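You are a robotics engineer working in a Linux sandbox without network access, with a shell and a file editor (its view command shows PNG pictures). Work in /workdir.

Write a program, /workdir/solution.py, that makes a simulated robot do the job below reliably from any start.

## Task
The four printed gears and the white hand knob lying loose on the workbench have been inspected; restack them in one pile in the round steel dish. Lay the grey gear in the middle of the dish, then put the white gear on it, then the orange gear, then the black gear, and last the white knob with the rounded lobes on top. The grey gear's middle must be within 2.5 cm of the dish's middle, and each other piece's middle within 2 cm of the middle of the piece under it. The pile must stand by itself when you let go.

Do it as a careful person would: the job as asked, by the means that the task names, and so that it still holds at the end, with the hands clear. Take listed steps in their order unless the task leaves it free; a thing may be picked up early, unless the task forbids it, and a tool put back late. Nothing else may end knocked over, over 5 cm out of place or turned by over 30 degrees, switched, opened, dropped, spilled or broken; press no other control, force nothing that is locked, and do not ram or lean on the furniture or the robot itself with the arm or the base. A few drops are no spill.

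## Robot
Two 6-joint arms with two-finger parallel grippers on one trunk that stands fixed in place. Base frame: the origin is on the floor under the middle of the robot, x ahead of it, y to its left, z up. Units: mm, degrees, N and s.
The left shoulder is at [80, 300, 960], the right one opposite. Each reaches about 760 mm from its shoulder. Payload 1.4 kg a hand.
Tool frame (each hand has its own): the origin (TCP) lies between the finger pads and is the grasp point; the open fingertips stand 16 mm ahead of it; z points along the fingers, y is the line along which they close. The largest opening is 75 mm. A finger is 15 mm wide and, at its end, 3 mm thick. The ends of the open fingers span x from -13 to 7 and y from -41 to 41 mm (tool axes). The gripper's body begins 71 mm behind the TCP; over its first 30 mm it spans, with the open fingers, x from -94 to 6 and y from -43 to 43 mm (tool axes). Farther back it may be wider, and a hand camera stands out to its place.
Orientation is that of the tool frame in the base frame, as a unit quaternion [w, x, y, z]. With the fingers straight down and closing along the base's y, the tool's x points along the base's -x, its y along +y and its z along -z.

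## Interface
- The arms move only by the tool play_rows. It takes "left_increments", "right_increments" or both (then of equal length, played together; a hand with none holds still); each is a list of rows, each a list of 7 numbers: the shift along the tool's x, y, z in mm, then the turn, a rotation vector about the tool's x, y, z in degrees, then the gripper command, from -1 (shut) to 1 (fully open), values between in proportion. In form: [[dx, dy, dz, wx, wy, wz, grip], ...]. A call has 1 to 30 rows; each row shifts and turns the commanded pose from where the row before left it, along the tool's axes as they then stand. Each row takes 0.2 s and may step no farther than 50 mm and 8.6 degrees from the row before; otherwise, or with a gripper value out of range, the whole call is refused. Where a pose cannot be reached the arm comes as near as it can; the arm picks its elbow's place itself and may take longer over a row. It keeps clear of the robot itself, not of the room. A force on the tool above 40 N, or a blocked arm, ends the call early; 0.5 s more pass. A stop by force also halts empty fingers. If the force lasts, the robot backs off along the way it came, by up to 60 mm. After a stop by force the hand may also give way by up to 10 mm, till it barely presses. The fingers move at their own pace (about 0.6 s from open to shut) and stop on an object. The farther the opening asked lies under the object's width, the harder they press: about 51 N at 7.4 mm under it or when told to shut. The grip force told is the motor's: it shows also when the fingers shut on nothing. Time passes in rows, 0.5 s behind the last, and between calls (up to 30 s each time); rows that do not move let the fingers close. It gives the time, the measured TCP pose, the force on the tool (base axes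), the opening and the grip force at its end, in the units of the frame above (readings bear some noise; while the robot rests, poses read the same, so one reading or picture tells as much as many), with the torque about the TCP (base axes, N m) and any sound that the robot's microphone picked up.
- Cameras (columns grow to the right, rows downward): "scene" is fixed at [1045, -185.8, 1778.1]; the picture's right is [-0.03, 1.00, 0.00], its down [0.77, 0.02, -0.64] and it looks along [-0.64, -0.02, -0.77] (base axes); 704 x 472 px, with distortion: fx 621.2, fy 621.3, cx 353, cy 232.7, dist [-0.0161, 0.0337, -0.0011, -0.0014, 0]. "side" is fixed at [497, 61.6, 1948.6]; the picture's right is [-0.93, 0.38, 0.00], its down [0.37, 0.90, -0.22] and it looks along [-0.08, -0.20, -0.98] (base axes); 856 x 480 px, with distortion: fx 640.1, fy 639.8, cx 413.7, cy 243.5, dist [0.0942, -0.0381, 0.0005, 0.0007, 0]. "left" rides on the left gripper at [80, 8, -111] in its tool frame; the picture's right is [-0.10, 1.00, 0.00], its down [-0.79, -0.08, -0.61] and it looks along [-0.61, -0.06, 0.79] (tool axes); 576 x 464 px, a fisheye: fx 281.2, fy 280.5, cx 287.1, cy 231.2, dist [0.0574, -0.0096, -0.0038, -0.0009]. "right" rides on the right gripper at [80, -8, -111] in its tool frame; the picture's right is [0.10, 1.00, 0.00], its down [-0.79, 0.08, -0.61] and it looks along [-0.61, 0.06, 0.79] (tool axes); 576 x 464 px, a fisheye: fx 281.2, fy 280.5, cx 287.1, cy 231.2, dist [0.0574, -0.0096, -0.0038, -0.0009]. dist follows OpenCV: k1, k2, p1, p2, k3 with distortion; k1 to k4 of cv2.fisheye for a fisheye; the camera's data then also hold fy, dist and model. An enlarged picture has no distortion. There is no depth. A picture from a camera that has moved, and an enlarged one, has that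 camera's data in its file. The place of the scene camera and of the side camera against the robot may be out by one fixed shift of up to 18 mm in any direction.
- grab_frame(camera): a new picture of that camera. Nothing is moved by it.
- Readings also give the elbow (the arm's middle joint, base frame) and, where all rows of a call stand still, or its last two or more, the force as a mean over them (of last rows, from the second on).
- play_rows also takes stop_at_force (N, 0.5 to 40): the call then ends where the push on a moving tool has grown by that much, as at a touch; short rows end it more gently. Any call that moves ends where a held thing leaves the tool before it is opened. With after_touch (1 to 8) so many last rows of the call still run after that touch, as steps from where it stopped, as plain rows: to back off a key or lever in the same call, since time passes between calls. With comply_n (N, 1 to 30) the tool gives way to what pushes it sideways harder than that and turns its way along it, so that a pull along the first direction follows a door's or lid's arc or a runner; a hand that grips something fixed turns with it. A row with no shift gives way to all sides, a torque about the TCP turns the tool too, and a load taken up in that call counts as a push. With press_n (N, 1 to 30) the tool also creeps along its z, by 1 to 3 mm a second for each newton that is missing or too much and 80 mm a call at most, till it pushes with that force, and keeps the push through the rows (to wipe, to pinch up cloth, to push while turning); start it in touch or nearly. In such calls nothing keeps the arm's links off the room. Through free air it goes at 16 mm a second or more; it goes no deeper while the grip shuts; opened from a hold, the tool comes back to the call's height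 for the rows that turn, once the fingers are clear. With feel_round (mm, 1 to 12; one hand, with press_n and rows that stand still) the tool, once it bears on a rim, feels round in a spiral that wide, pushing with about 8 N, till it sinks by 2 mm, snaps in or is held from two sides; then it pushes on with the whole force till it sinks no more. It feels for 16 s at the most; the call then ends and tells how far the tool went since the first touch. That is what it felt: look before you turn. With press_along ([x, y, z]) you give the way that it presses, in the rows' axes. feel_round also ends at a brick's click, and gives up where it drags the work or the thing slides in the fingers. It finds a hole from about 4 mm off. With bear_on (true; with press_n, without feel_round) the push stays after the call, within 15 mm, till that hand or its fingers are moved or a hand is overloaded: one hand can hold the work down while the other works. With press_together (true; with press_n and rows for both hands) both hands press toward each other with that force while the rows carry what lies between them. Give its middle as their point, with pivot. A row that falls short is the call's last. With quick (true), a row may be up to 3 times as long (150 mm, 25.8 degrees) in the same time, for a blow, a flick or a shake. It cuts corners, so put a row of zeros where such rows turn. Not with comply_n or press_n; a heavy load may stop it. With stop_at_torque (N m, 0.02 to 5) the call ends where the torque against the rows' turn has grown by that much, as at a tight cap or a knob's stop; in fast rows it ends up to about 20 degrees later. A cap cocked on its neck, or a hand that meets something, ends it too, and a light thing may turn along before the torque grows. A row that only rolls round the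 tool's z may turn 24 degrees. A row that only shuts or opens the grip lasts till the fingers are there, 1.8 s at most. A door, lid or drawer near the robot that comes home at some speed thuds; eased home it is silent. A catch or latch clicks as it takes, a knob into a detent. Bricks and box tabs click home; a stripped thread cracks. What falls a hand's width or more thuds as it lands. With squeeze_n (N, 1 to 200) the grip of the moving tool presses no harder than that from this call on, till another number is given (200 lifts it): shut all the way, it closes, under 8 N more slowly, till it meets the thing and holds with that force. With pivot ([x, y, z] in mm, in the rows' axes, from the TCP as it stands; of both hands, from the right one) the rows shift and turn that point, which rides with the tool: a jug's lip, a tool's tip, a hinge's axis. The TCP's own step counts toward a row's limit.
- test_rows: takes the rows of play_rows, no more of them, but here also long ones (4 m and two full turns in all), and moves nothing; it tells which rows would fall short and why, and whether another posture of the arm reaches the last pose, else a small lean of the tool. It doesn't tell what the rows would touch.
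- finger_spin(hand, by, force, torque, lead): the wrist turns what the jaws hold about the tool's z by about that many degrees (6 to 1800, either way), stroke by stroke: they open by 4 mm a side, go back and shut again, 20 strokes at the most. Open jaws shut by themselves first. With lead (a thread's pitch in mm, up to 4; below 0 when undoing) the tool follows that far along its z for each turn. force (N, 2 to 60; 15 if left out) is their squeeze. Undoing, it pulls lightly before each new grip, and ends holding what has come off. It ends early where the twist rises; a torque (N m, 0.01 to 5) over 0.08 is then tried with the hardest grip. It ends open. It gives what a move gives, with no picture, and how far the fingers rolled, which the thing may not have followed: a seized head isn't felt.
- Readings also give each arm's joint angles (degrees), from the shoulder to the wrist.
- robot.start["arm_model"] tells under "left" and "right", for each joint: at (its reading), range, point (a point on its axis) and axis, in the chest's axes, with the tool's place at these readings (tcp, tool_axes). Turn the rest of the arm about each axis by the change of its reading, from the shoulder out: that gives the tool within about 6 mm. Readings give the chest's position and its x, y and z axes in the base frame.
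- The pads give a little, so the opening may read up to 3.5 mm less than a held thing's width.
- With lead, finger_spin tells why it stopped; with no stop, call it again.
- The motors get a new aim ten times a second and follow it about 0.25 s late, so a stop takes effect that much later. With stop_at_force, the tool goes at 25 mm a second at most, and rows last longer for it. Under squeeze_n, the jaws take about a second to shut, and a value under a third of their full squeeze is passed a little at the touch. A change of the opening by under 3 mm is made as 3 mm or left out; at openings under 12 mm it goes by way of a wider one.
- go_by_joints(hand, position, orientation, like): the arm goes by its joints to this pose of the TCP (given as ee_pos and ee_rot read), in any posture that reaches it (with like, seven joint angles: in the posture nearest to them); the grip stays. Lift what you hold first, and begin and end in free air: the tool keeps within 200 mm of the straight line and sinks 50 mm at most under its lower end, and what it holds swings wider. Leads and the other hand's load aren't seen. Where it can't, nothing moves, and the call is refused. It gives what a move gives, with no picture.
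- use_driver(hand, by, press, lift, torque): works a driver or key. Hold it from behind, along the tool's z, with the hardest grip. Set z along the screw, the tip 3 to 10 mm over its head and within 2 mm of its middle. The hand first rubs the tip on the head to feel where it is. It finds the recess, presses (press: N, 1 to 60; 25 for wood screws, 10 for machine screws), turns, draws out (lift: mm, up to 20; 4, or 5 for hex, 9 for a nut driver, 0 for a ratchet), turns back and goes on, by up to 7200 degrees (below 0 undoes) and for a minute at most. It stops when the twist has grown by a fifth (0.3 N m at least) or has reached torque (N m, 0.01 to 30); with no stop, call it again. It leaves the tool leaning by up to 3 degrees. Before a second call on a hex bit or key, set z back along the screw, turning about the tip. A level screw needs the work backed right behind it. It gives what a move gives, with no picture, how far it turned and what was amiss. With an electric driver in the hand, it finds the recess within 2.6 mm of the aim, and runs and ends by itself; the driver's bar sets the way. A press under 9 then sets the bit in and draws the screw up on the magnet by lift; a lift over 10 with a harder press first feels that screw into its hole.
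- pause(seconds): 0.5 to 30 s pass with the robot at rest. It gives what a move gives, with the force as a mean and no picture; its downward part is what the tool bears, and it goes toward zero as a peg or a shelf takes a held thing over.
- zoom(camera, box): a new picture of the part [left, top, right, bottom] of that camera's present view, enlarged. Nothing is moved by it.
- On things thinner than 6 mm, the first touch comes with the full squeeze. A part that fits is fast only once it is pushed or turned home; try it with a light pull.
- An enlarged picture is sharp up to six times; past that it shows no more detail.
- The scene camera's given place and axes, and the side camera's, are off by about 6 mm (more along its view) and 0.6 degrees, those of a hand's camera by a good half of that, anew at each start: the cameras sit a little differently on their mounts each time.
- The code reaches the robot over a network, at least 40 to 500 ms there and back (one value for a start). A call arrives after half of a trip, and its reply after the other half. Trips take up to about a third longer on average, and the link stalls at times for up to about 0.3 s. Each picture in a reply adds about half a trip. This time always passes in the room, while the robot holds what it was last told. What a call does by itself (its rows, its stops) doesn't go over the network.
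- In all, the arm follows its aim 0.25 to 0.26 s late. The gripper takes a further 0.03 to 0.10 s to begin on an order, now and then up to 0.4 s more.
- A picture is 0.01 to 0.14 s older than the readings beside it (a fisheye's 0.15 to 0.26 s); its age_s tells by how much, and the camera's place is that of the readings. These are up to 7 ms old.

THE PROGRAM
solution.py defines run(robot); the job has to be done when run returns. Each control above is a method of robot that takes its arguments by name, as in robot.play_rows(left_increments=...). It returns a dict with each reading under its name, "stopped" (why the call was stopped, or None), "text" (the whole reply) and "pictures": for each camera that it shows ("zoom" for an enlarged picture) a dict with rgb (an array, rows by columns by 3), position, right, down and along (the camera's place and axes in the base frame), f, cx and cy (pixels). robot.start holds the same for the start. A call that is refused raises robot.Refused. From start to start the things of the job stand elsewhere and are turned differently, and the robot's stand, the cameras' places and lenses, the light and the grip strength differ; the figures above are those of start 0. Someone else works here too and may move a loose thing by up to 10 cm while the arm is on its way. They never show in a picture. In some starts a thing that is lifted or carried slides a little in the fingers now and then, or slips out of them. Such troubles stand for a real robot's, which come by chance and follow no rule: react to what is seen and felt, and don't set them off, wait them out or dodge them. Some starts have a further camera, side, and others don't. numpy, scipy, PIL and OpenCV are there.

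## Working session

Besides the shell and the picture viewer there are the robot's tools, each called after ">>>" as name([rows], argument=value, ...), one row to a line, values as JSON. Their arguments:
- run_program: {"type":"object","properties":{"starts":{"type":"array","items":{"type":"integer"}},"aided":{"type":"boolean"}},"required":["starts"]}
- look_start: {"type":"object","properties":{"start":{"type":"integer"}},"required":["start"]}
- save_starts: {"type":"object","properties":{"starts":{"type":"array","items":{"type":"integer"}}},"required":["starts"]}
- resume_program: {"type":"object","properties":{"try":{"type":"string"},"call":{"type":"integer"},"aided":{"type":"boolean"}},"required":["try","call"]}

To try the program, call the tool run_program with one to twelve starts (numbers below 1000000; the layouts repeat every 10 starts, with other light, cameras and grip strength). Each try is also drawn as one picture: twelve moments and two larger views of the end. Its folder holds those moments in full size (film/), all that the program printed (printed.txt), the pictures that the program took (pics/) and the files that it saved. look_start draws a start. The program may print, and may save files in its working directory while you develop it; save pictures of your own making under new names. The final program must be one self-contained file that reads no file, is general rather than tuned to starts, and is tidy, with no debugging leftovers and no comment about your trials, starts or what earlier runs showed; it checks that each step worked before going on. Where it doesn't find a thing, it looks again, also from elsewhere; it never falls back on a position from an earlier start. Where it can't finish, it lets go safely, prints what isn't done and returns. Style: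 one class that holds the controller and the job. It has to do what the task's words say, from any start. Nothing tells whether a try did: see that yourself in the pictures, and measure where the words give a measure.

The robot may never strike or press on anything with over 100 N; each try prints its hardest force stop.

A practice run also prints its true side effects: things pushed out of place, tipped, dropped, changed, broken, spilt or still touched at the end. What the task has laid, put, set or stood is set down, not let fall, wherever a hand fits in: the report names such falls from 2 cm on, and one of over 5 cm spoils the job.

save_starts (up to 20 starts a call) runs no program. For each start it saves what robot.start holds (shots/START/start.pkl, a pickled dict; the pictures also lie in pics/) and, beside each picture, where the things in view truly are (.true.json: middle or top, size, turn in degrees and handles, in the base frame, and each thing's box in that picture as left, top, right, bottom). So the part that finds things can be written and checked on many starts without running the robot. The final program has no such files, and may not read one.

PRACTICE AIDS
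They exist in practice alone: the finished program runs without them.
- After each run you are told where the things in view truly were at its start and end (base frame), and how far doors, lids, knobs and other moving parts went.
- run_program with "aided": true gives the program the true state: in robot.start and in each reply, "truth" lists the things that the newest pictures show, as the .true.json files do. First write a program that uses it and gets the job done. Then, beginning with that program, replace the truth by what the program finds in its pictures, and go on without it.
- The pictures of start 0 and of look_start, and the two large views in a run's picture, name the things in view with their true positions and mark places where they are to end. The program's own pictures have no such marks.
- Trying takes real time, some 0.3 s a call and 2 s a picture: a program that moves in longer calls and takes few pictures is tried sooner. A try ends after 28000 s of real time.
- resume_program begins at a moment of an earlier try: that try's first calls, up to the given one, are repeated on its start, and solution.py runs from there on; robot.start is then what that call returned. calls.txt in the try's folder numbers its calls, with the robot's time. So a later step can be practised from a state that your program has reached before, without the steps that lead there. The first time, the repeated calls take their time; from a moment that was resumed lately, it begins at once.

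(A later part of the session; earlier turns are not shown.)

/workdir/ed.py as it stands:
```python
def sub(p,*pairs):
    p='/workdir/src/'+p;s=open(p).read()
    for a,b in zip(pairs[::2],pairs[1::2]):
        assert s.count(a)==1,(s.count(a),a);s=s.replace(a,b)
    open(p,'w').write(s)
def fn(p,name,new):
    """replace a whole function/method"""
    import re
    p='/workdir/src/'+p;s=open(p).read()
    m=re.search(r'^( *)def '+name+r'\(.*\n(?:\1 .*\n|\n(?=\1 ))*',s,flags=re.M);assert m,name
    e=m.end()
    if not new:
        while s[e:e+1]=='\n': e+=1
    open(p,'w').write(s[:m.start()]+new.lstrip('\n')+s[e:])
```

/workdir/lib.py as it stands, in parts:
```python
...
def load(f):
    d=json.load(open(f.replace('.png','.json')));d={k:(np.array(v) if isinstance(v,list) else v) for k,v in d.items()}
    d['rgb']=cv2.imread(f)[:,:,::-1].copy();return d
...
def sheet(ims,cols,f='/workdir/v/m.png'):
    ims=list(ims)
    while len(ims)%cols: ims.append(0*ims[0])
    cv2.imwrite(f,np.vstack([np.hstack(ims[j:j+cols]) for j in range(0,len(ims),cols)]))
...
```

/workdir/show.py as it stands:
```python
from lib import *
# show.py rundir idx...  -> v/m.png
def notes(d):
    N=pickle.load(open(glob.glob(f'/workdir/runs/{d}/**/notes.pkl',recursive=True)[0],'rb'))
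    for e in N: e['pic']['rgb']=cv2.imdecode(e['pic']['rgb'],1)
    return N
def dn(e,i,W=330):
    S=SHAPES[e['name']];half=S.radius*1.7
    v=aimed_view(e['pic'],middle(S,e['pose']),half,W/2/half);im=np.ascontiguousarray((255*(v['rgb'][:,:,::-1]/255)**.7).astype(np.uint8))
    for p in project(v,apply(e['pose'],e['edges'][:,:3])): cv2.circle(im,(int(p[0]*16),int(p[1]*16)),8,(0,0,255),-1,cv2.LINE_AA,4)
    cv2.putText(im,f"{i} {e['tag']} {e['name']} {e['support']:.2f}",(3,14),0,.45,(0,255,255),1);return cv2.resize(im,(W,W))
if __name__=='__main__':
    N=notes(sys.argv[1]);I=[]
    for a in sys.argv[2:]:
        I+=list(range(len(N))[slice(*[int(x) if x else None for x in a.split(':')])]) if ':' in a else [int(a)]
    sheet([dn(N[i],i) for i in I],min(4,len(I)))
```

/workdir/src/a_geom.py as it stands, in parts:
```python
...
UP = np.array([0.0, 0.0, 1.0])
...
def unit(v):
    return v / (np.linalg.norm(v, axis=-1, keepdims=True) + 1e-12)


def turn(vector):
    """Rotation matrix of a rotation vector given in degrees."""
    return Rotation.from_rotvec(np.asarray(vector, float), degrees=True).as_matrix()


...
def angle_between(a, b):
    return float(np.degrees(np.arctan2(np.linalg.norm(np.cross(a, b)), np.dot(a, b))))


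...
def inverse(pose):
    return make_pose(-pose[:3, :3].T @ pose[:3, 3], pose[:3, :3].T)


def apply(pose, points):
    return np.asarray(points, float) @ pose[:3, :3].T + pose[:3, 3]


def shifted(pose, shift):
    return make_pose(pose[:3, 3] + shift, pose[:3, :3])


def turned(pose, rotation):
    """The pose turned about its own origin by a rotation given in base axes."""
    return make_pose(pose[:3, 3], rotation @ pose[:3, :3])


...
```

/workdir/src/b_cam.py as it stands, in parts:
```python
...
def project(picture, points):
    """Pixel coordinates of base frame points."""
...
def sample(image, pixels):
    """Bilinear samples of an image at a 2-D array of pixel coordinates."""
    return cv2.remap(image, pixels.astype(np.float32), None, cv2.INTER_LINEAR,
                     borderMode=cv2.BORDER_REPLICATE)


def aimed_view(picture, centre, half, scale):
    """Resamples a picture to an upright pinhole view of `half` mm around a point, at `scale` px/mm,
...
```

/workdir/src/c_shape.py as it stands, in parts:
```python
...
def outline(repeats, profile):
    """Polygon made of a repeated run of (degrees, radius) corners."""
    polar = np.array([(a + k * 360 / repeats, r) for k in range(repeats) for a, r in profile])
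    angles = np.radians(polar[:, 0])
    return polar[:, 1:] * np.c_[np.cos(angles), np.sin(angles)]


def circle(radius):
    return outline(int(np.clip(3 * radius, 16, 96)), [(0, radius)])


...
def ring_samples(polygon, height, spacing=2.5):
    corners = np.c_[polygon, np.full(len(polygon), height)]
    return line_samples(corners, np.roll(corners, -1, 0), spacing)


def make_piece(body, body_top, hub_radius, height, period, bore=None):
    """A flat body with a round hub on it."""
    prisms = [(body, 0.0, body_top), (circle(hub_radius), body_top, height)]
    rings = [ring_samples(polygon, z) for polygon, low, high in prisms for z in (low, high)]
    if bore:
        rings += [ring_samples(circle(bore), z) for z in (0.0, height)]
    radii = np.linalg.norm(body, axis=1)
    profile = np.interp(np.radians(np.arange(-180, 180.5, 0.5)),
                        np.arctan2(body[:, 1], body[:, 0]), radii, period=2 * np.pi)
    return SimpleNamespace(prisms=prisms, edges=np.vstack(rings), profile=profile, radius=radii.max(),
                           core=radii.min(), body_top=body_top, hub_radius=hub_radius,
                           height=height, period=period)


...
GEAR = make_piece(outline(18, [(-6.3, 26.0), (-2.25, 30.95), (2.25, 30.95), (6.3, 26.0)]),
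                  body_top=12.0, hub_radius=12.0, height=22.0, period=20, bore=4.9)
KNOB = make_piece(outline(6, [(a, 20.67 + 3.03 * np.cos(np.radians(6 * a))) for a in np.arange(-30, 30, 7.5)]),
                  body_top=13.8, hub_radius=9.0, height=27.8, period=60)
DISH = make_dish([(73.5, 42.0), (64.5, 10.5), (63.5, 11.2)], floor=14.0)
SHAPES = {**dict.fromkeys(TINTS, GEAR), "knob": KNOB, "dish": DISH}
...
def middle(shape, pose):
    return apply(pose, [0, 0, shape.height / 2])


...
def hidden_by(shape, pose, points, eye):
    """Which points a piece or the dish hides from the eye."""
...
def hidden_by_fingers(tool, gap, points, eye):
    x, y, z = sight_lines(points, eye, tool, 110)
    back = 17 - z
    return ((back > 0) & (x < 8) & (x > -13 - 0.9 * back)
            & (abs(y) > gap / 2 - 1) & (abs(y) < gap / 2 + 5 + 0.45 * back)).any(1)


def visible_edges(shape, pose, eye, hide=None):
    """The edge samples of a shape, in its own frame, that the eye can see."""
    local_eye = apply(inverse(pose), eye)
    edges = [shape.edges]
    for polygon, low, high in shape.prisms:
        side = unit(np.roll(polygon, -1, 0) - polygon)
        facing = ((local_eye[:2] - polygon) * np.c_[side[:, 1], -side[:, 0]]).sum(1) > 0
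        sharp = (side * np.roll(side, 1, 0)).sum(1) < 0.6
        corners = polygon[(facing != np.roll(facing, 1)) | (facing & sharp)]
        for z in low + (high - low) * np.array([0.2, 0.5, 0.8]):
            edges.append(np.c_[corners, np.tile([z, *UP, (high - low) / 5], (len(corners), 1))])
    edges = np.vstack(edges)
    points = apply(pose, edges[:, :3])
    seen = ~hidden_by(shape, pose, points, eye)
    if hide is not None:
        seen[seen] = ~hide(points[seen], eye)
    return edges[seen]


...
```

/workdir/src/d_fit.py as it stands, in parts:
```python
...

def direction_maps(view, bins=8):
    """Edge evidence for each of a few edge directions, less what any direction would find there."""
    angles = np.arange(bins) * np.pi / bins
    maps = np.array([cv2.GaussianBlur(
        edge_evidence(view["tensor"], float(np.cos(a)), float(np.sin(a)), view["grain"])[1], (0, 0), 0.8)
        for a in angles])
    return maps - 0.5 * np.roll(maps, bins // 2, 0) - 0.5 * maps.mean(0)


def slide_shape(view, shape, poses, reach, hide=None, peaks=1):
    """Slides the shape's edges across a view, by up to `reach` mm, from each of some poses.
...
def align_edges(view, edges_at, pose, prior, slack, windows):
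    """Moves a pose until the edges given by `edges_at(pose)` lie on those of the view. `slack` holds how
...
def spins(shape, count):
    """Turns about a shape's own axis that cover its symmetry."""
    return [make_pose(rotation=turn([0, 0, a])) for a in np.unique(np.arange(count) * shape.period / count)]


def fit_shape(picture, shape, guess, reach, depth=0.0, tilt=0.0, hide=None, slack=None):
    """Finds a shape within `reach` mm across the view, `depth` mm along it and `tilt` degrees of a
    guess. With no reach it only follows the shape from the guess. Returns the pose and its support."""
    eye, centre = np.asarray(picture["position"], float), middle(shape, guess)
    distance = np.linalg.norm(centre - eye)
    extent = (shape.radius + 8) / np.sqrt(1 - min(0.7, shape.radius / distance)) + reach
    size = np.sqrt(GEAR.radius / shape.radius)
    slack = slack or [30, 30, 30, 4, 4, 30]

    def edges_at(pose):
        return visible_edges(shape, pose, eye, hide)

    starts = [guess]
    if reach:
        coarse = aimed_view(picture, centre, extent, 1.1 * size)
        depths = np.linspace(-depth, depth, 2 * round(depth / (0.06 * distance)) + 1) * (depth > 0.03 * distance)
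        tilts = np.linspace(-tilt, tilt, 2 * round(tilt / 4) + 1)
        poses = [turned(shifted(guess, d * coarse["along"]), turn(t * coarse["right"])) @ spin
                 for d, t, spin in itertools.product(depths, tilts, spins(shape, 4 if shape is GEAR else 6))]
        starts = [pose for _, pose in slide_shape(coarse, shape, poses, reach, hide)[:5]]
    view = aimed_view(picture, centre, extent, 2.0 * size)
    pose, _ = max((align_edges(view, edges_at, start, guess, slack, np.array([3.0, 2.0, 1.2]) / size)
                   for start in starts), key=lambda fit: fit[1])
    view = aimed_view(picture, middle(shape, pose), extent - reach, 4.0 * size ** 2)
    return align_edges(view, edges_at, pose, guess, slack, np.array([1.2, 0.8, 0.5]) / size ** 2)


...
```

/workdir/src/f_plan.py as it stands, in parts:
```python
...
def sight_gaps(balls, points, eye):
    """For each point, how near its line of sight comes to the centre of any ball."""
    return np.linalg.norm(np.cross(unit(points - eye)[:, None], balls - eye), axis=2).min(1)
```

View /workdir/v/m.png

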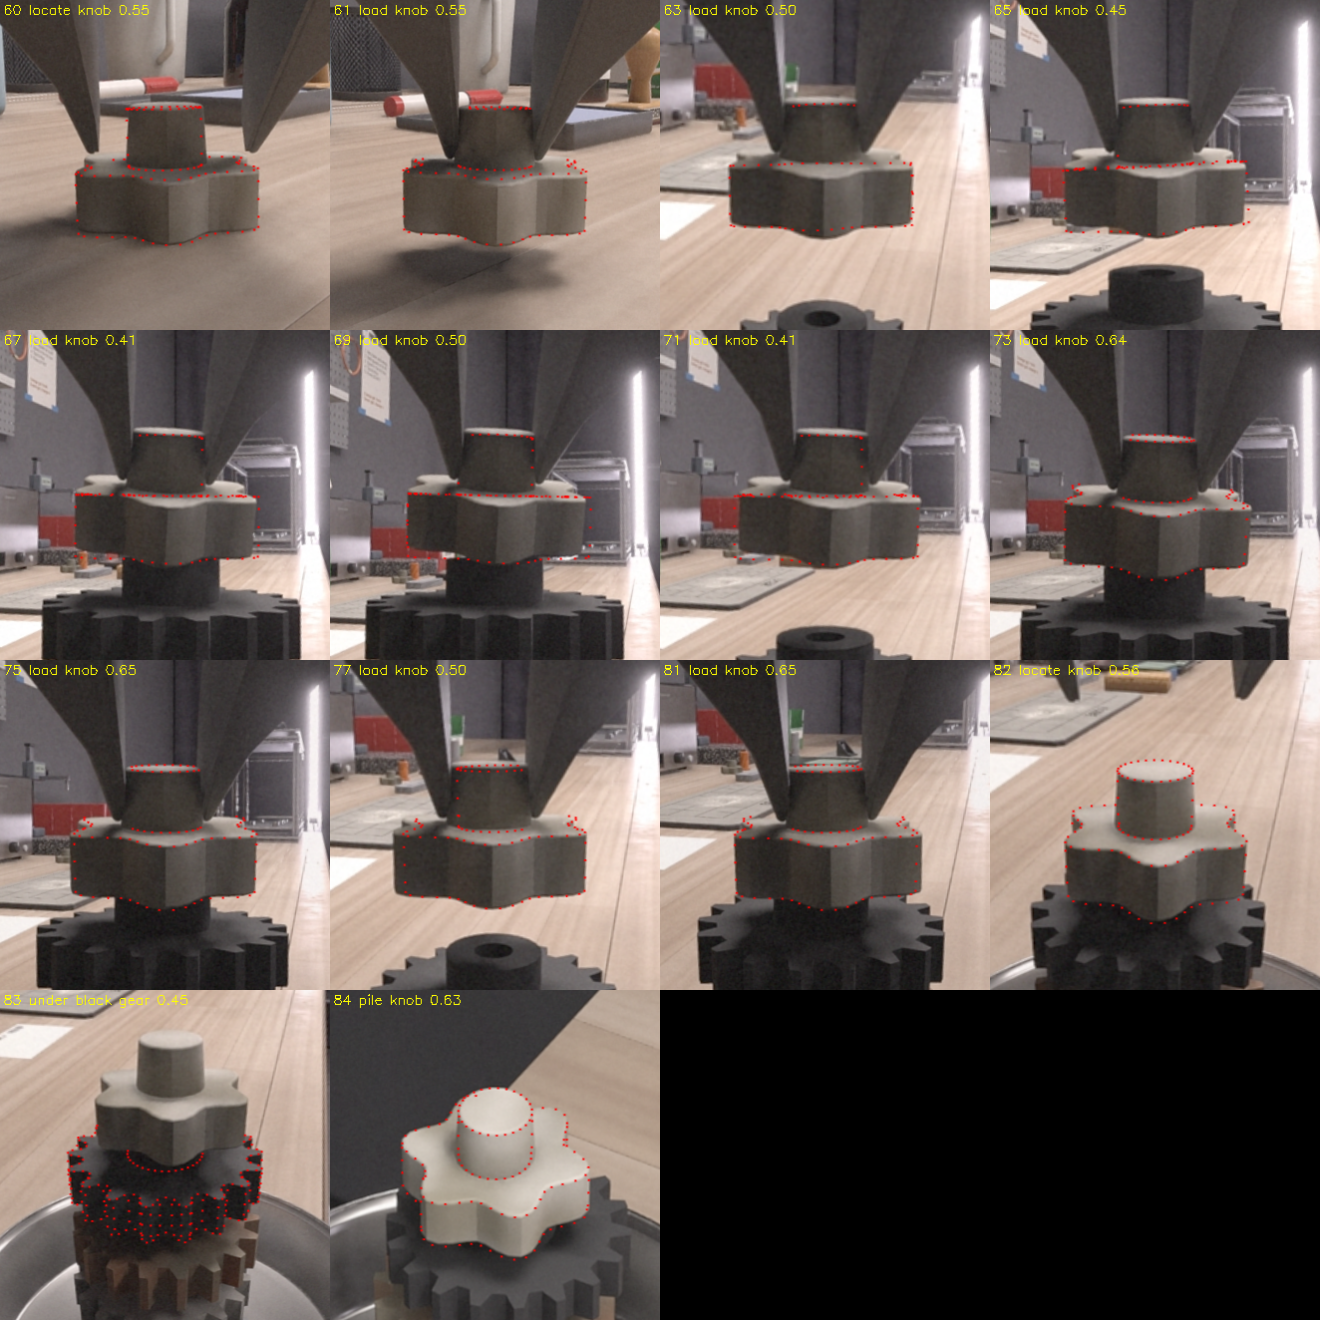

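```bash
cd /workdir && cat lib.py && cat > t17.py <<'E'
from show import *
I=[]
for r in ['012_start1','012_start8','012_start13','012_start12']:
    N=notes(r);k=[i for i,e in enumerate(N) if e['name']=='knob' and e['tag']=='locate'][-1]
    I.append(dn(N[k],k,660))
sheet(I,2)
E
python3 t17.py
```

```text
import glob,pickle,json,time,sys
for _f in sorted(glob.glob('/workdir/src/[a-m]_*.py')): exec(compile(open(_f).read(),_f,'exec'))
def load(f):
    d=json.load(open(f.replace('.png','.json')));d={k:(np.array(v) if isinstance(v,list) else v) for k,v in d.items()}
    d['rgb']=cv2.imread(f)[:,:,::-1].copy();return d
def draw(pic,shape,pose,hide=None,txt='',W=400,half=None):
    half=half or shape.radius*1.45
    v=aimed_view(pic,middle(shape,pose),half,W/2/half);im=np.ascontiguousarray((255*(v['rgb'][:,:,::-1]/255)**.7).astype(np.uint8))
    px,n,l=project_edges(v,visible_edges(shape,pose,v['position'],hide),pose)
    for p in px: cv2.circle(im,(int(p[0]*16),int(p[1]*16)),10,(0,0,255),-1,cv2.LINE_AA,4)
    cv2.putText(im,txt,(3,14),0,.45,(0,255,255),1)
    return cv2.resize(im,(W,W))
def sheet(ims,cols,f='/workdir/v/m.png'):
    ims=list(ims)
    while len(ims)%cols: ims.append(0*ims[0])
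    cv2.imwrite(f,np.vstack([np.hstack(ims[j:j+cols]) for j in range(0,len(ims),cols)]))
np.set_printoptions(precision=2,suppress=True,linewidth=200)
def plot(series,title,W=300,H=220):
    im=np.full((H,W,3),255,np.uint8);a=np.concatenate([np.ravel(s) for s in series]);lo,hi=a.min(),a.max()+1e-9
    for s,c in zip(series,[(0,0,0),(255,0,0),(0,0,255),(0,160,0)]):
        p=np.c_[np.linspace(5,W-5,len(s)),H-8-(np.array(s)-lo)/(hi-lo)*(H-30)].astype(np.int32);cv2.polylines(im,[p],False,c,1,cv2.LINE_AA)
        for q in p: cv2.circle(im,tuple(map(int,q)),2,c,-1)
    cv2.putText(im,f'{title} [{lo:.1f},{hi:.1f}]',(3,14),0,.45,(0,0,0),1);return im
def scat(x,y,title,R=2.5,W=330,c=None):
    im=np.full((W,W,3),255,np.uint8);f=lambda a,b:(int(W/2+a/R*W/2),int(W/2-b/R*W/2))
    for k in range(-int(R),int(R)+1): g=(120,)*3 if k==0 else (225,)*3;cv2.line(im,f(k,-R),f(k,R),g);cv2.line(im,f(-R,k),f(R,k),g)
    cv2.line(im,f(-R,-R),f(R,R),(200,200,200))
    for i,(a,b) in enumerate(zip(x,y)): cv2.circle(im,f(a,b),2,[(255,0,0),(0,0,255),(0,150,0),(0,0,0)][0 if c is None else int(c[i])%4],-1)
    cv2.putText(im,title,(3,14),0,.45,(0,0,0),1);return im
```

View /workdir/v/m.png

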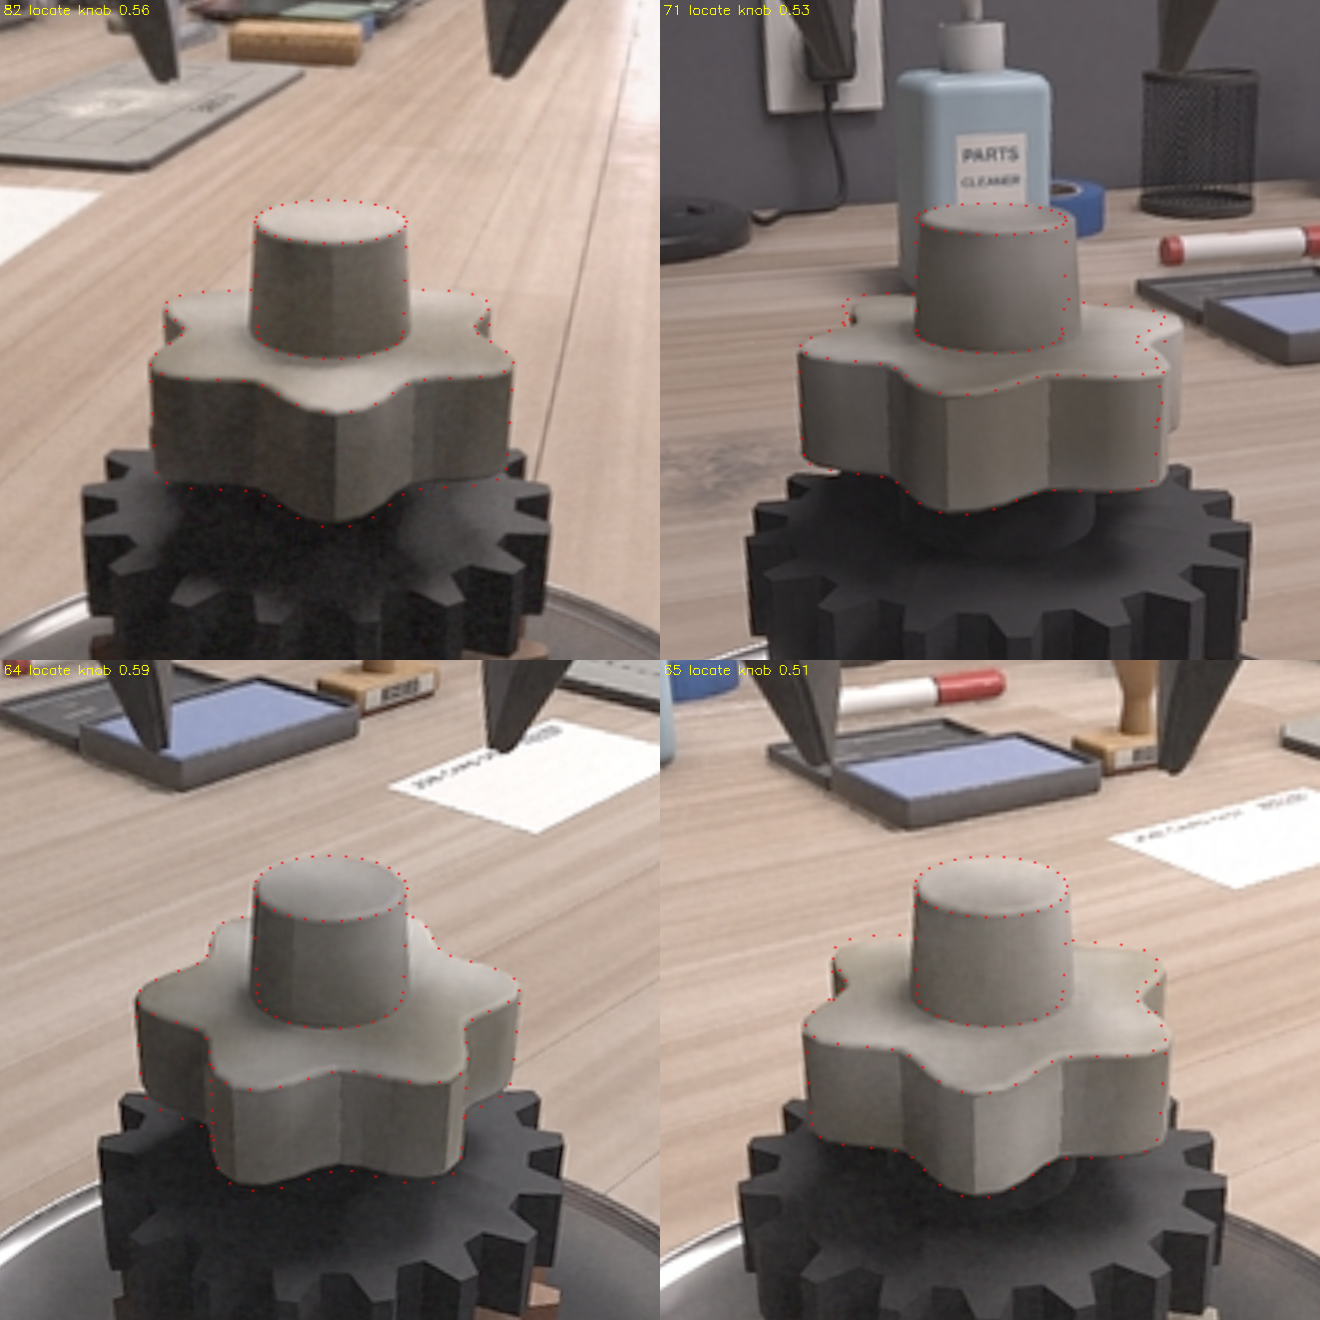

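```bash
cd /workdir && python3 - <<'E'
import json,glob
for f in sorted(glob.glob('shots/*/pics/*scene.true.json'))[:12]:
    T=json.load(open(f));T=T if isinstance(T,list) else T.get('things',T)
    print([ (t['size'],t.get('turn')) for t in T if 'knob' in t['name'] and 'printed' in t['name']],[t['size'] for t in T if 'gear' in t['name']][:1])
E
ls shots/0 shots/0/pics 2>/dev/null
```

```text
[([48.0, 43.0, 28.0], None)] [[59.0, 60.0, 22.0]]
[([48.0, 43.0, 28.0], None)] [[59.0, 60.0, 22.0]]
[([48.0, 43.0, 28.0], None)] [[59.0, 60.0, 22.0]]
[([48.0, 43.0, 28.0], None)] [[59.0, 60.0, 22.0]]
[([48.0, 43.0, 28.0], None)] [[59.0, 60.0, 22.0]]
[([48.0, 43.0, 28.0], None)] [[59.0, 60.0, 22.0]]
[([48.0, 43.0, 28.0], None)] [[59.0, 60.0, 22.0]]
[([48.0, 43.0, 28.0], None)] [[59.0, 60.0, 22.0]]
[([48.0, 43.0, 28.0], None)] [[59.0, 60.0, 22.0]]
[([48.0, 43.0, 28.0], None)] [[59.0, 60.0, 22.0]]
[([48.0, 43.0, 28.0], None)] [[59.0, 60.0, 22.0]]
[([48.0, 43.0, 28.0], None)] [[59.0, 60.0, 22.0]]
shots/0:
pics
start.pkl

shots/0/pics:
000_left.json
000_left.png
000_left.true.json
000_right.json
000_right.png
000_right.true.json
000_scene.json
000_scene.png
000_scene.true.json
000_side.json
000_side.png
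000_side.true.json
```

```bash
cd /workdir && cat > t18.py <<'E'
from show import *
I=[]
for r in ['012_start13','012_start12','012_start5','012_start9']:
    N=notes(r);K=[e for e in N if e['name']=='knob' and e['tag']=='locate']
    e=max(K,key=lambda e:unit(e['pic']['position']-e['pose'][:3,3])[2]*e['support'])
    g=np.linspace(-27,27,660);P=np.dstack([*np.meshgrid(g,-g),np.full((660,660),13.8)])
    im=sample(e['pic']['rgb'],project(e['pic'],apply(e['pose'],P)))[:,:,::-1].astype(float);im=np.ascontiguousarray(np.clip((im-im.min())/(im.max()-im.min())*255,0,255).astype(np.uint8))
    for p in np.vstack([KNOB.prisms[0][0],KNOB.prisms[1][0]]): cv2.circle(im,(int((p[0]+27)/54*659),int((27-p[1])/54*659)),1,(0,0,255),-1)
    I.append(im)
sheet(I,2)
E
python3 t18.py
```

```text
(no output)
```

View /workdir/v/m.png

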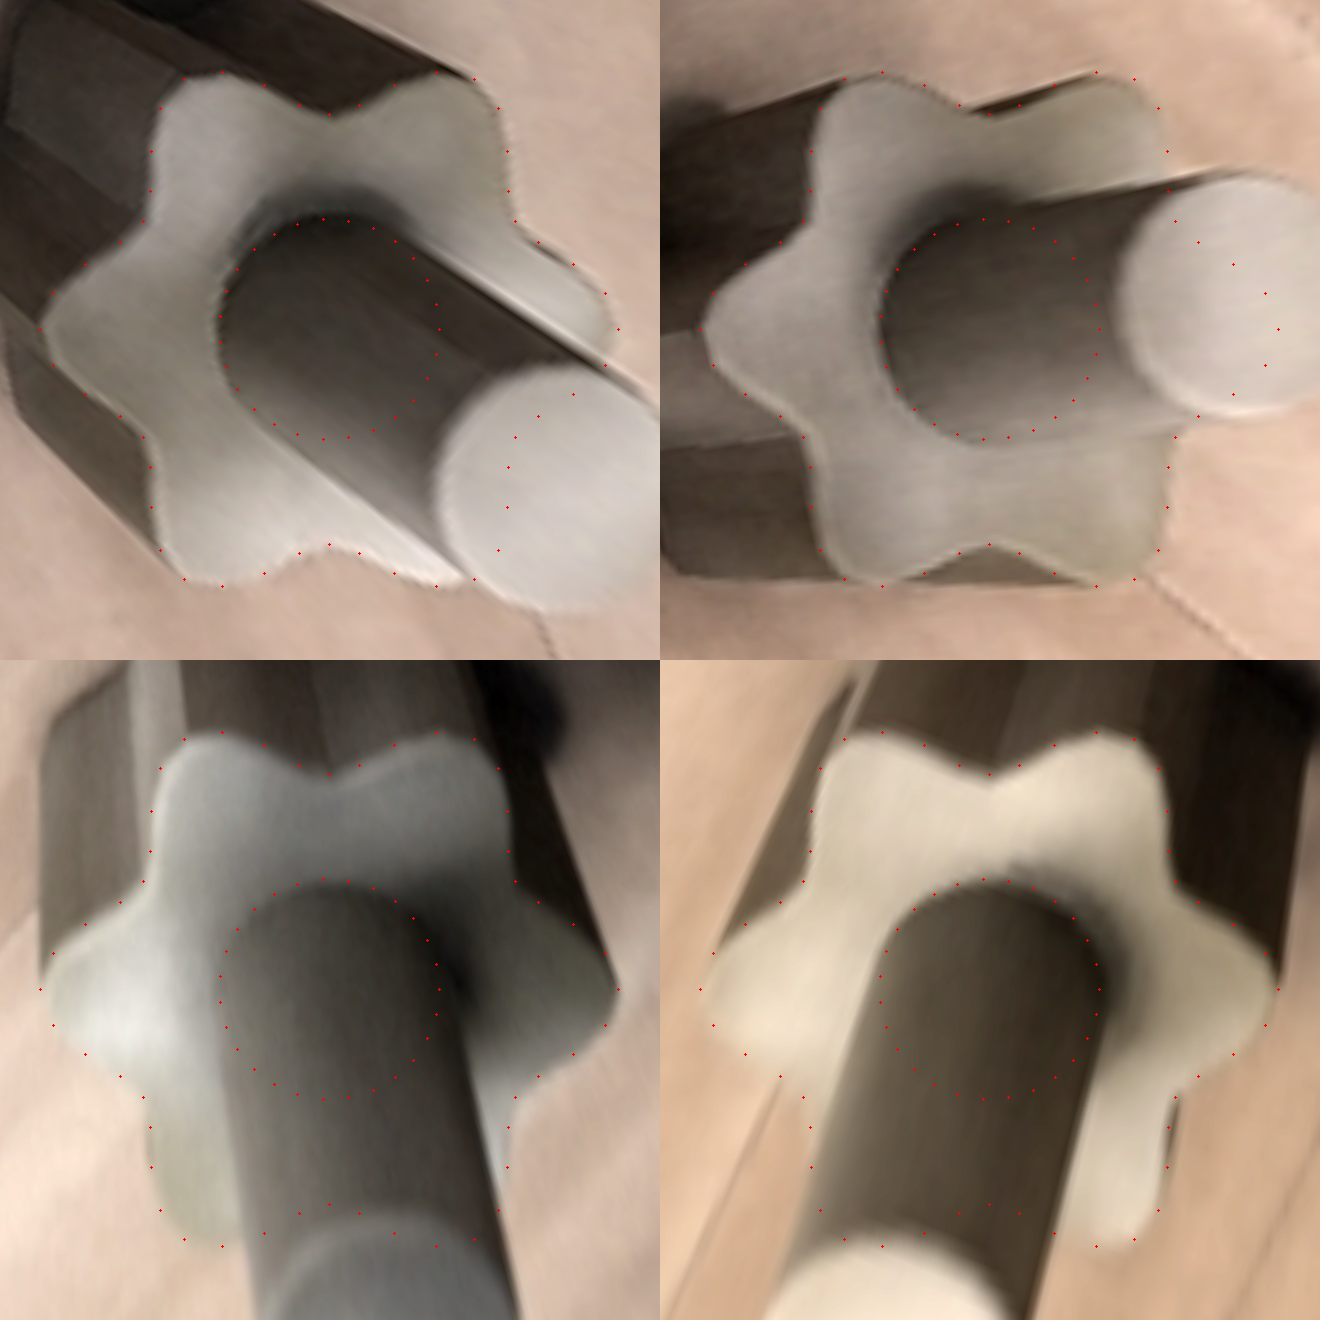

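```bash
cd /workdir && cp -r src v/src_v2 && python3 - <<'E'
from ed import *
fn('c_shape.py','make_piece','''
def make_piece(body, body_top, hub_radius, height, period, bore=None, flare=0.0):
    """A flat body with a round hub on it, whose foot may flare out. Each is a prism: its outline at
    the foot, the heights of foot and top, and the scale of the outline at the top."""
    prisms = [(body, 0.0, body_top, 1.0),
              (circle(hub_radius + flare), body_top, height, hub_radius / (hub_radius + flare))]
    rings = [ring_samples(polygon * scale, z) for polygon, low, high, taper in prisms
             for z, scale in ((low, 1.0), (high, taper))]
    if bore:
        rings += [ring_samples(circle(bore), z) for z in (0.0, height)]
    radii = np.linalg.norm(body, axis=1)
    profile = np.interp(np.radians(np.arange(-180, 180.5, 0.5)),
                        np.arctan2(body[:, 1], body[:, 0]), radii, period=2 * np.pi)
    return SimpleNamespace(prisms=prisms, edges=np.vstack(rings), profile=profile, radius=radii.max(),
                           core=radii.min(), body_top=body_top, hub_radius=hub_radius,
                           height=height, period=period)
''')
sub('c_shape.py','''    for polygon, low, high in shape.prisms:''','''    for polygon, low, high, taper in shape.prisms:''',
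'''        for z in low + (high - low) * np.array([0.2, 0.5, 0.8]):
            edges.append(np.c_[corners, np.tile([z, *UP, (high - low) / 5], (len(corners), 1))])''',
'''        feet = np.c_[corners, np.full(len(corners), low)]
        ridges = feet * [taper - 1, taper - 1, 0] + (high - low) * UP
        edges += [np.c_[feet + share * ridges, unit(ridges), np.full(len(feet), (high - low) / 4)]
                  for share in (0.2, 0.5, 0.8)]''')
E
cat > t19.py <<'E'
from show import *
import lib
from scipy.optimize import minimize
def K(p): return make_piece(outline(6,[(a,24-p[0]+p[0]*np.cos(np.radians(6*a))) for a in np.arange(-30,30,7.5)]),p[1],p[2],p[3],60,flare=p[4])
def hider(e):
    a=e['arm'];return lambda pts,eye:hidden_by_fingers(a['tool'],a['gap'],pts,eye)
D=[]
p=np.array([3,14,9.,28,.7]);S=K(p)
for s in (1,5,8,9,11,12,13):
    for e in notes(f'012_start{s}'):
        if e['name']=='knob' and e['arm'] and e['support']>.5:
            v=aimed_view(e['pic'],middle(S,e['pose']),40,4.0*1.29)
            ed=lambda pose:visible_edges(S,pose,v['position'],hider(e))
            pose,sup=max((align_edges(v,ed,shifted(e['pose'],d*v['along']),e['pose'],[30]*6,(1.5,1,.6,.4)) for d in(-4,0,4)),key=lambda f:f[1])
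            if sup>.52: D.append([v,hider(e),pose])
print(len(D))
def score(p,keep=False):
    S=K(p);t=[]
    for d in D:
        v,h,pose=d;ed=visible_edges(S,pose,v['position'],h)
        q,s=align_edges(v,lambda _:ed,pose,pose,[30]*6,(.6,.4));t.append(s)
        if keep: d[2]=q
    return np.mean(t)
for it in range(3):
    for k in range(5):
        xs=np.array([-.4,-.2,0,.2,.4]);ys=[score(p+x*np.eye(5)[k]-(x*np.eye(5)[4] if k==2 else 0)) for x in xs];c=np.polyfit(xs,ys,2)
        x=np.clip(-c[1]/2/c[0],-.4,.4) if c[0]<0 else xs[np.argmax(ys)];p[k]+=x
        if k==2:p[4]-=x
    print(p,score(p,True))
E
time python3 t19.py
```

```text
46
[ 3.02 13.71  9.08 27.87  0.51] 0.6442847997118054
[ 3.   13.62  9.11 27.78  0.43] 0.6464552222946954
[ 2.99 13.56  9.11 27.71  0.43] 0.6488713285915809
real	0m25.600s
user	0m25.493s
sys	0m0.317s
```

```bash
cd /workdir && python3 - <<'E'
from ed import *
sub('c_shape.py','20.67 + 3.03 *','20.9 + 3 *','body_top=13.8, hub_radius=9.0, height=27.8, period=60)','body_top=13.7, hub_radius=9.05, height=27.7, period=60, flare=0.45)')
fn('d_fit.py','fit_shape','''
def fit_shape(picture, shape, guess, reach, depth=0.0, tilt=0.0, hide=None, slack=LOOSE):
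    """Finds a shape within `reach` mm across the view, `depth` mm along it and `tilt` degrees of a
    guess, from coarse to fine. Returns the pose and its support."""
    eye, centre = np.asarray(picture["position"], float), middle(shape, guess)
    distance, along = np.linalg.norm(centre - eye), unit(centre - eye)
    extent = (shape.radius + 8) / np.sqrt(1 - min(0.7, shape.radius / distance))
    size = np.sqrt(GEAR.radius / shape.radius)

    def best_fit(view, starts, windows):
        fits = [align_edges(view, lambda pose: visible_edges(shape, pose, eye, hide), start, guess, slack, windows)
                for start in starts]
        near = [fit for fit in fits if np.linalg.norm(middle(shape, fit[0]) - centre) < 1.1 * reach + 0.04 * distance + 3]
        return max(near, key=lambda fit: fit[1], default=(guess, 0.0))

    coarse = aimed_view(picture, centre, extent + reach, 1.1 * size)
    depths = np.linspace(-depth, depth, 2 * round(depth / (0.06 * distance)) + 1) * (depth > 0.03 * distance)
    tilts = np.linspace(-tilt, tilt, 2 * round(tilt / 4) + 1)
    poses = [turned(shifted(guess, d * along), turn(t * coarse["right"])) @ spin
             for d, t, spin in itertools.product(depths, tilts, spins(shape, 4 if shape is GEAR else 6))]
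    starts = [pose for _, pose in slide_shape(coarse, shape, poses, reach, hide)[:6]]
    pose, _ = best_fit(aimed_view(picture, centre, extent + reach, 2.0 * size), starts + [guess],
                       np.array([3.0, 2.0, 1.2]) / size)
    starts = [shifted(pose, share * min(distance, 200) * along) for share in (-0.04, 0, 0.04)]
    return best_fit(aimed_view(picture, middle(shape, pose), extent, 4.0 * size ** 2), starts + [guess],
                    np.array([1.8, 1.2, 0.8, 0.5]) / size ** 2)
''')
sub('d_fit.py','''def direction_maps(''','''LOOSE = (30, 30, 30, 4, 4, 30)        # how far a fit may stray: mm along, then degrees about the base axes
LEVEL = (30, 30, 30, 0.3, 0.3, 30)
STANDING = (30, 30, 3, 0.6, 0.6, 30)


def direction_maps(''')
E
cat > t20.py <<'E'
from show import *
def hider(e):
    a=e['arm'];B=[(SHAPES[o],p) for o,p in e['poses'].items() if o!=e['name']]
    if a['load'] not in(None,e['name']): B.append((SHAPES[a['load']],a['tool']@a['in_hand']))
    def h(pts,eye):
        H=hidden_by_fingers(a['tool'],a['gap'],pts,eye)
        for s,p in B:
            if len(pts) and sight_gaps(middle(s,p)[None],pts,eye).min()<s.radius+8: H|=hidden_by(s,p,pts,eye)
        return H
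    return h
if __name__=='__main__':
  for s in (1,5,8,9,11,12,13):
    ih=None;print('start',s)
    for i,e in enumerate(notes(f'012_start{s}')):
        if e['name']=='knob' and e['arm']:
            a=e['arm'];t=time.time()
            if e['tag']=='load':
                g=a['tool']@(a['in_hand'] if ih is None else ih)
                q,sup=fit_shape(e['pic'],KNOB,g,6,tilt=8,hide=hider(e),slack=[10,10,10,10,10,30]);ih=inverse(a['tool'])@q
                print('  ',i,'load',round(e['support'],2),round(sup,2),apply(ih,[0,0,17]),round(angle_between(q[:3,2],g[:3,2]),1),round(time.time()-t,1))
            else:
                q,sup=fit_shape(e['pic'],KNOB,e['poses']['knob'],12,depth=12,hide=hider(e))
                print('  ',i,'loc ',round(e['support'],2),round(sup,2),(q-e['pose'])[:3,3],(q-e['poses']['knob'])[:3,3],round(angle_between(q[:3,2],UP),1))
E
time python3 t20.py
```

```text
start 1
   58 loc  0.61 0.65 [ 0.96 -0.19 -0.49] [-6.22  0.96  0.86] 1.7
   59 loc  0.55 0.62 [ 1.18 -0.38 -0.22] [ 1.42 -0.07  0.46] 0.1
   60 loc  0.55 0.63 [ 1.58 -0.53  0.8 ] [ 1.87  1.43 -0.43] 0.9
   61 load 0.55 0.61 [ 4.03  0.14 14.35] 2.6 0.4
   63 load 0.5 0.67 [ 2.76 -0.24 16.27] 2.9 0.4
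   65 load 0.45 0.67 [ 3.05  0.15 15.74] 0.5 0.3
   67 load 0.41 0.65 [ 3.19  0.2  15.53] 0.5 0.2
   69 load 0.5 0.66 [ 2.92  0.3  15.88] 0.0 0.2
   71 load 0.41 0.71 [ 2.82  0.24 16.08] 0.1 0.2
   73 load 0.64 0.66 [ 3.9   0.26 14.5 ] 0.7 0.3
   75 load 0.65 0.69 [ 3.05 -0.34 15.77] 0.5 0.4
   77 load 0.5 0.67 [ 2.78  0.31 16.28] 0.2 0.3
   79 load 0.59 0.61 [ 2.83  0.34 16.27] 0.2 0.4
   81 load 0.65 0.66 [ 2.88  0.3  16.24] 0.2 0.4
   82 loc  0.56 0.64 [ 1.24 -0.88 -0.28] [-1.75  1.12 -0.21] 0.8
start 5
   55 loc  0.55 0.56 [ 1.07  0.11 -0.55] [1.79 4.42 4.26] 1.7
   56 loc  0.6 0.61 [ 0.93  0.08 -0.41] [ 1.37  0.74 -0.21] 0.0
   57 loc  0.47 0.54 [-0.04  0.08  0.06] [ 4.41 -0.03 -0.47] 0.3
   58 load 0.53 0.56 [ 3.19 -0.12 16.26] 2.5 0.3
   60 load 0.42 0.46 [ 2.38 -0.13 17.26] 3.5 0.3
   62 load 0.41 0.45 [ 3.15 -0.05 16.59] 4.4 0.3
   64 load 0.43 0.49 [ 3.26  0.07 16.23] 0.7 0.4
   66 load 0.48 0.51 [ 3.45  0.08 15.93] 0.3 0.4
   68 load 0.48 0.52 [ 3.07  0.13 16.34] 0.6 0.4
   70 load 0.41 0.48 [ 1.19  0.37 19.83] 3.9 0.4
   71 loc  0.47 0.53 [ 0.23 -0.06  0.16] [ 2.16  0.23 -0.75] 1.6
start 8
   61 loc  0.51 0.56 [ 1.01  0.58 -0.31] [-8.6  -2.16  2.7 ] 1.6
   62 loc  0.48 0.57 [ 1.38  0.5  -0.28] [2.14 0.86 0.41] 0.6
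   63 loc  0.7 0.67 [-1.13 -0.43  0.34] [ 0.37  0.91 -0.21] 2.1
   64 load 0.72 0.7 [ 4.71  0.32 12.91] 1.0 0.3
   66 load 0.66 0.69 [ 4.82  0.15 13.07] 0.3 0.3
   68 load 0.65 0.69 [ 4.71  0.2  13.1 ] 0.1 0.4
   70 load 0.66 0.69 [ 4.66  0.21 13.15] 0.0 0.4
   71 loc  0.53 0.55 [-0.37 -0.38  0.2 ] [ 2.74  1.9  -0.81] 1.8
start 9
   54 loc  0.62 0.67 [ 1.17 -0.82 -0.52] [ 5.21 -2.75  6.22] 1.5
   55 loc  0.64 0.67 [ 0.94 -0.65 -0.17] [ 1.07 -0.47  0.55] 0.5
   56 loc  0.51 0.64 [ 1.26 -0.92  0.14] [ 1.13 -1.12 -0.43] 0.2
   57 load 0.53 0.54 [ 3.28  0.06 15.87] 2.2 0.3
   59 load 0.6 0.72 [ 1.31  0.48 17.92] 4.7 0.4
   61 load 0.69 0.75 [ 1.45  0.55 17.73] 0.1 0.4
   63 load 0.71 0.72 [ 2.64 -0.52 15.96] 1.2 0.4
   64 loc  0.56 0.66 [ 1.12 -1.64 -0.35] [-1.64  1.45 -0.02] 1.4
start 11
   54 loc  0.58 0.6 [ 1.24 -0.18 -0.52] [2.61 6.43 1.92] 1.9
   55 loc  0.54 0.6 [ 1.43 -0.24 -0.31] [1.92 0.76 0.53] 0.8
   56 loc  0.53 0.62 [ 1.48 -0.97  0.36] [ 1.12 -0.05 -0.21] 1.4
   57 load 0.57 0.57 [ 3.99 -6.28 13.98] 1.4 0.3
   59 load 0.48 0.55 [ 3.39 -7.04 15.16] 0.4 0.3
   61 load 0.52 0.53 [ 3.49 -6.92 14.84] 0.2 0.4
   63 load 0.45 0.58 [ 3.06 -7.34 14.77] 4.0 0.4
   65 load 0.5 0.59 [ 2.64 -7.41 15.4 ] 0.6 0.4
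   66 loc  0.57 0.62 [ 0.99 -0.71 -0.17] [ 2.32 -0.15 -0.01] 0.7
start 12
   55 loc  0.56 0.6 [ 1.42  0.15 -0.92] [ 0.27  6.14 -0.72] 1.8
   56 loc  0.66 0.68 [ 0.33 -0.04 -0.09] [ 2.51  0.14 -0.45] 0.4
   57 loc  0.53 0.58 [ 1.27 -0.02 -0.26] [ 2.51  1.32 -0.26] 0.6
   58 load 0.55 0.58 [ 3.09  0.09 15.35] 1.6 0.2
   60 load 0.56 0.64 [ 2.95  0.19 16.12] 1.7 0.2
   62 load 0.51 0.57 [ 3.    0.22 15.42] 1.2 0.2
   64 load 0.49 0.55 [ 3.    0.18 15.46] 0.4 0.2
   65 loc  0.51 0.58 [-0.79 -0.69  0.36] [ 1.44  0.52 -0.21] 1.6
start 13
   54 loc  0.64 0.71 [ 1.25 -0.33 -0.8 ] [ 1.19  0.21 -0.94] 0.7
   55 loc  0.69 0.69 [ 0.83 -0.28 -0.34] [ 2.08 -2.28 -0.45] 0.1
   56 loc  0.51 0.56 [ 0.97 -0.27 -0.28] [ 1.35 -0.37 -0.35] 0.2
   57 load 0.5 0.57 [ 3.46 -0.2  15.13] 2.1 0.5
   59 load 0.48 0.58 [ 3.07 -0.22 15.75] 0.8 0.3
   61 load 0.44 0.54 [ 3.2   0.02 15.48] 0.5 0.4
   63 load 0.46 0.54 [ 3.41 -0.   15.23] 0.5 0.3
   64 loc  0.59 0.64 [ 1.26 -0.02 -0.58] [-2.73 -0.57 -0.04] 0.4
real	0m25.619s
user	0m24.976s
sys	0m0.895s
```

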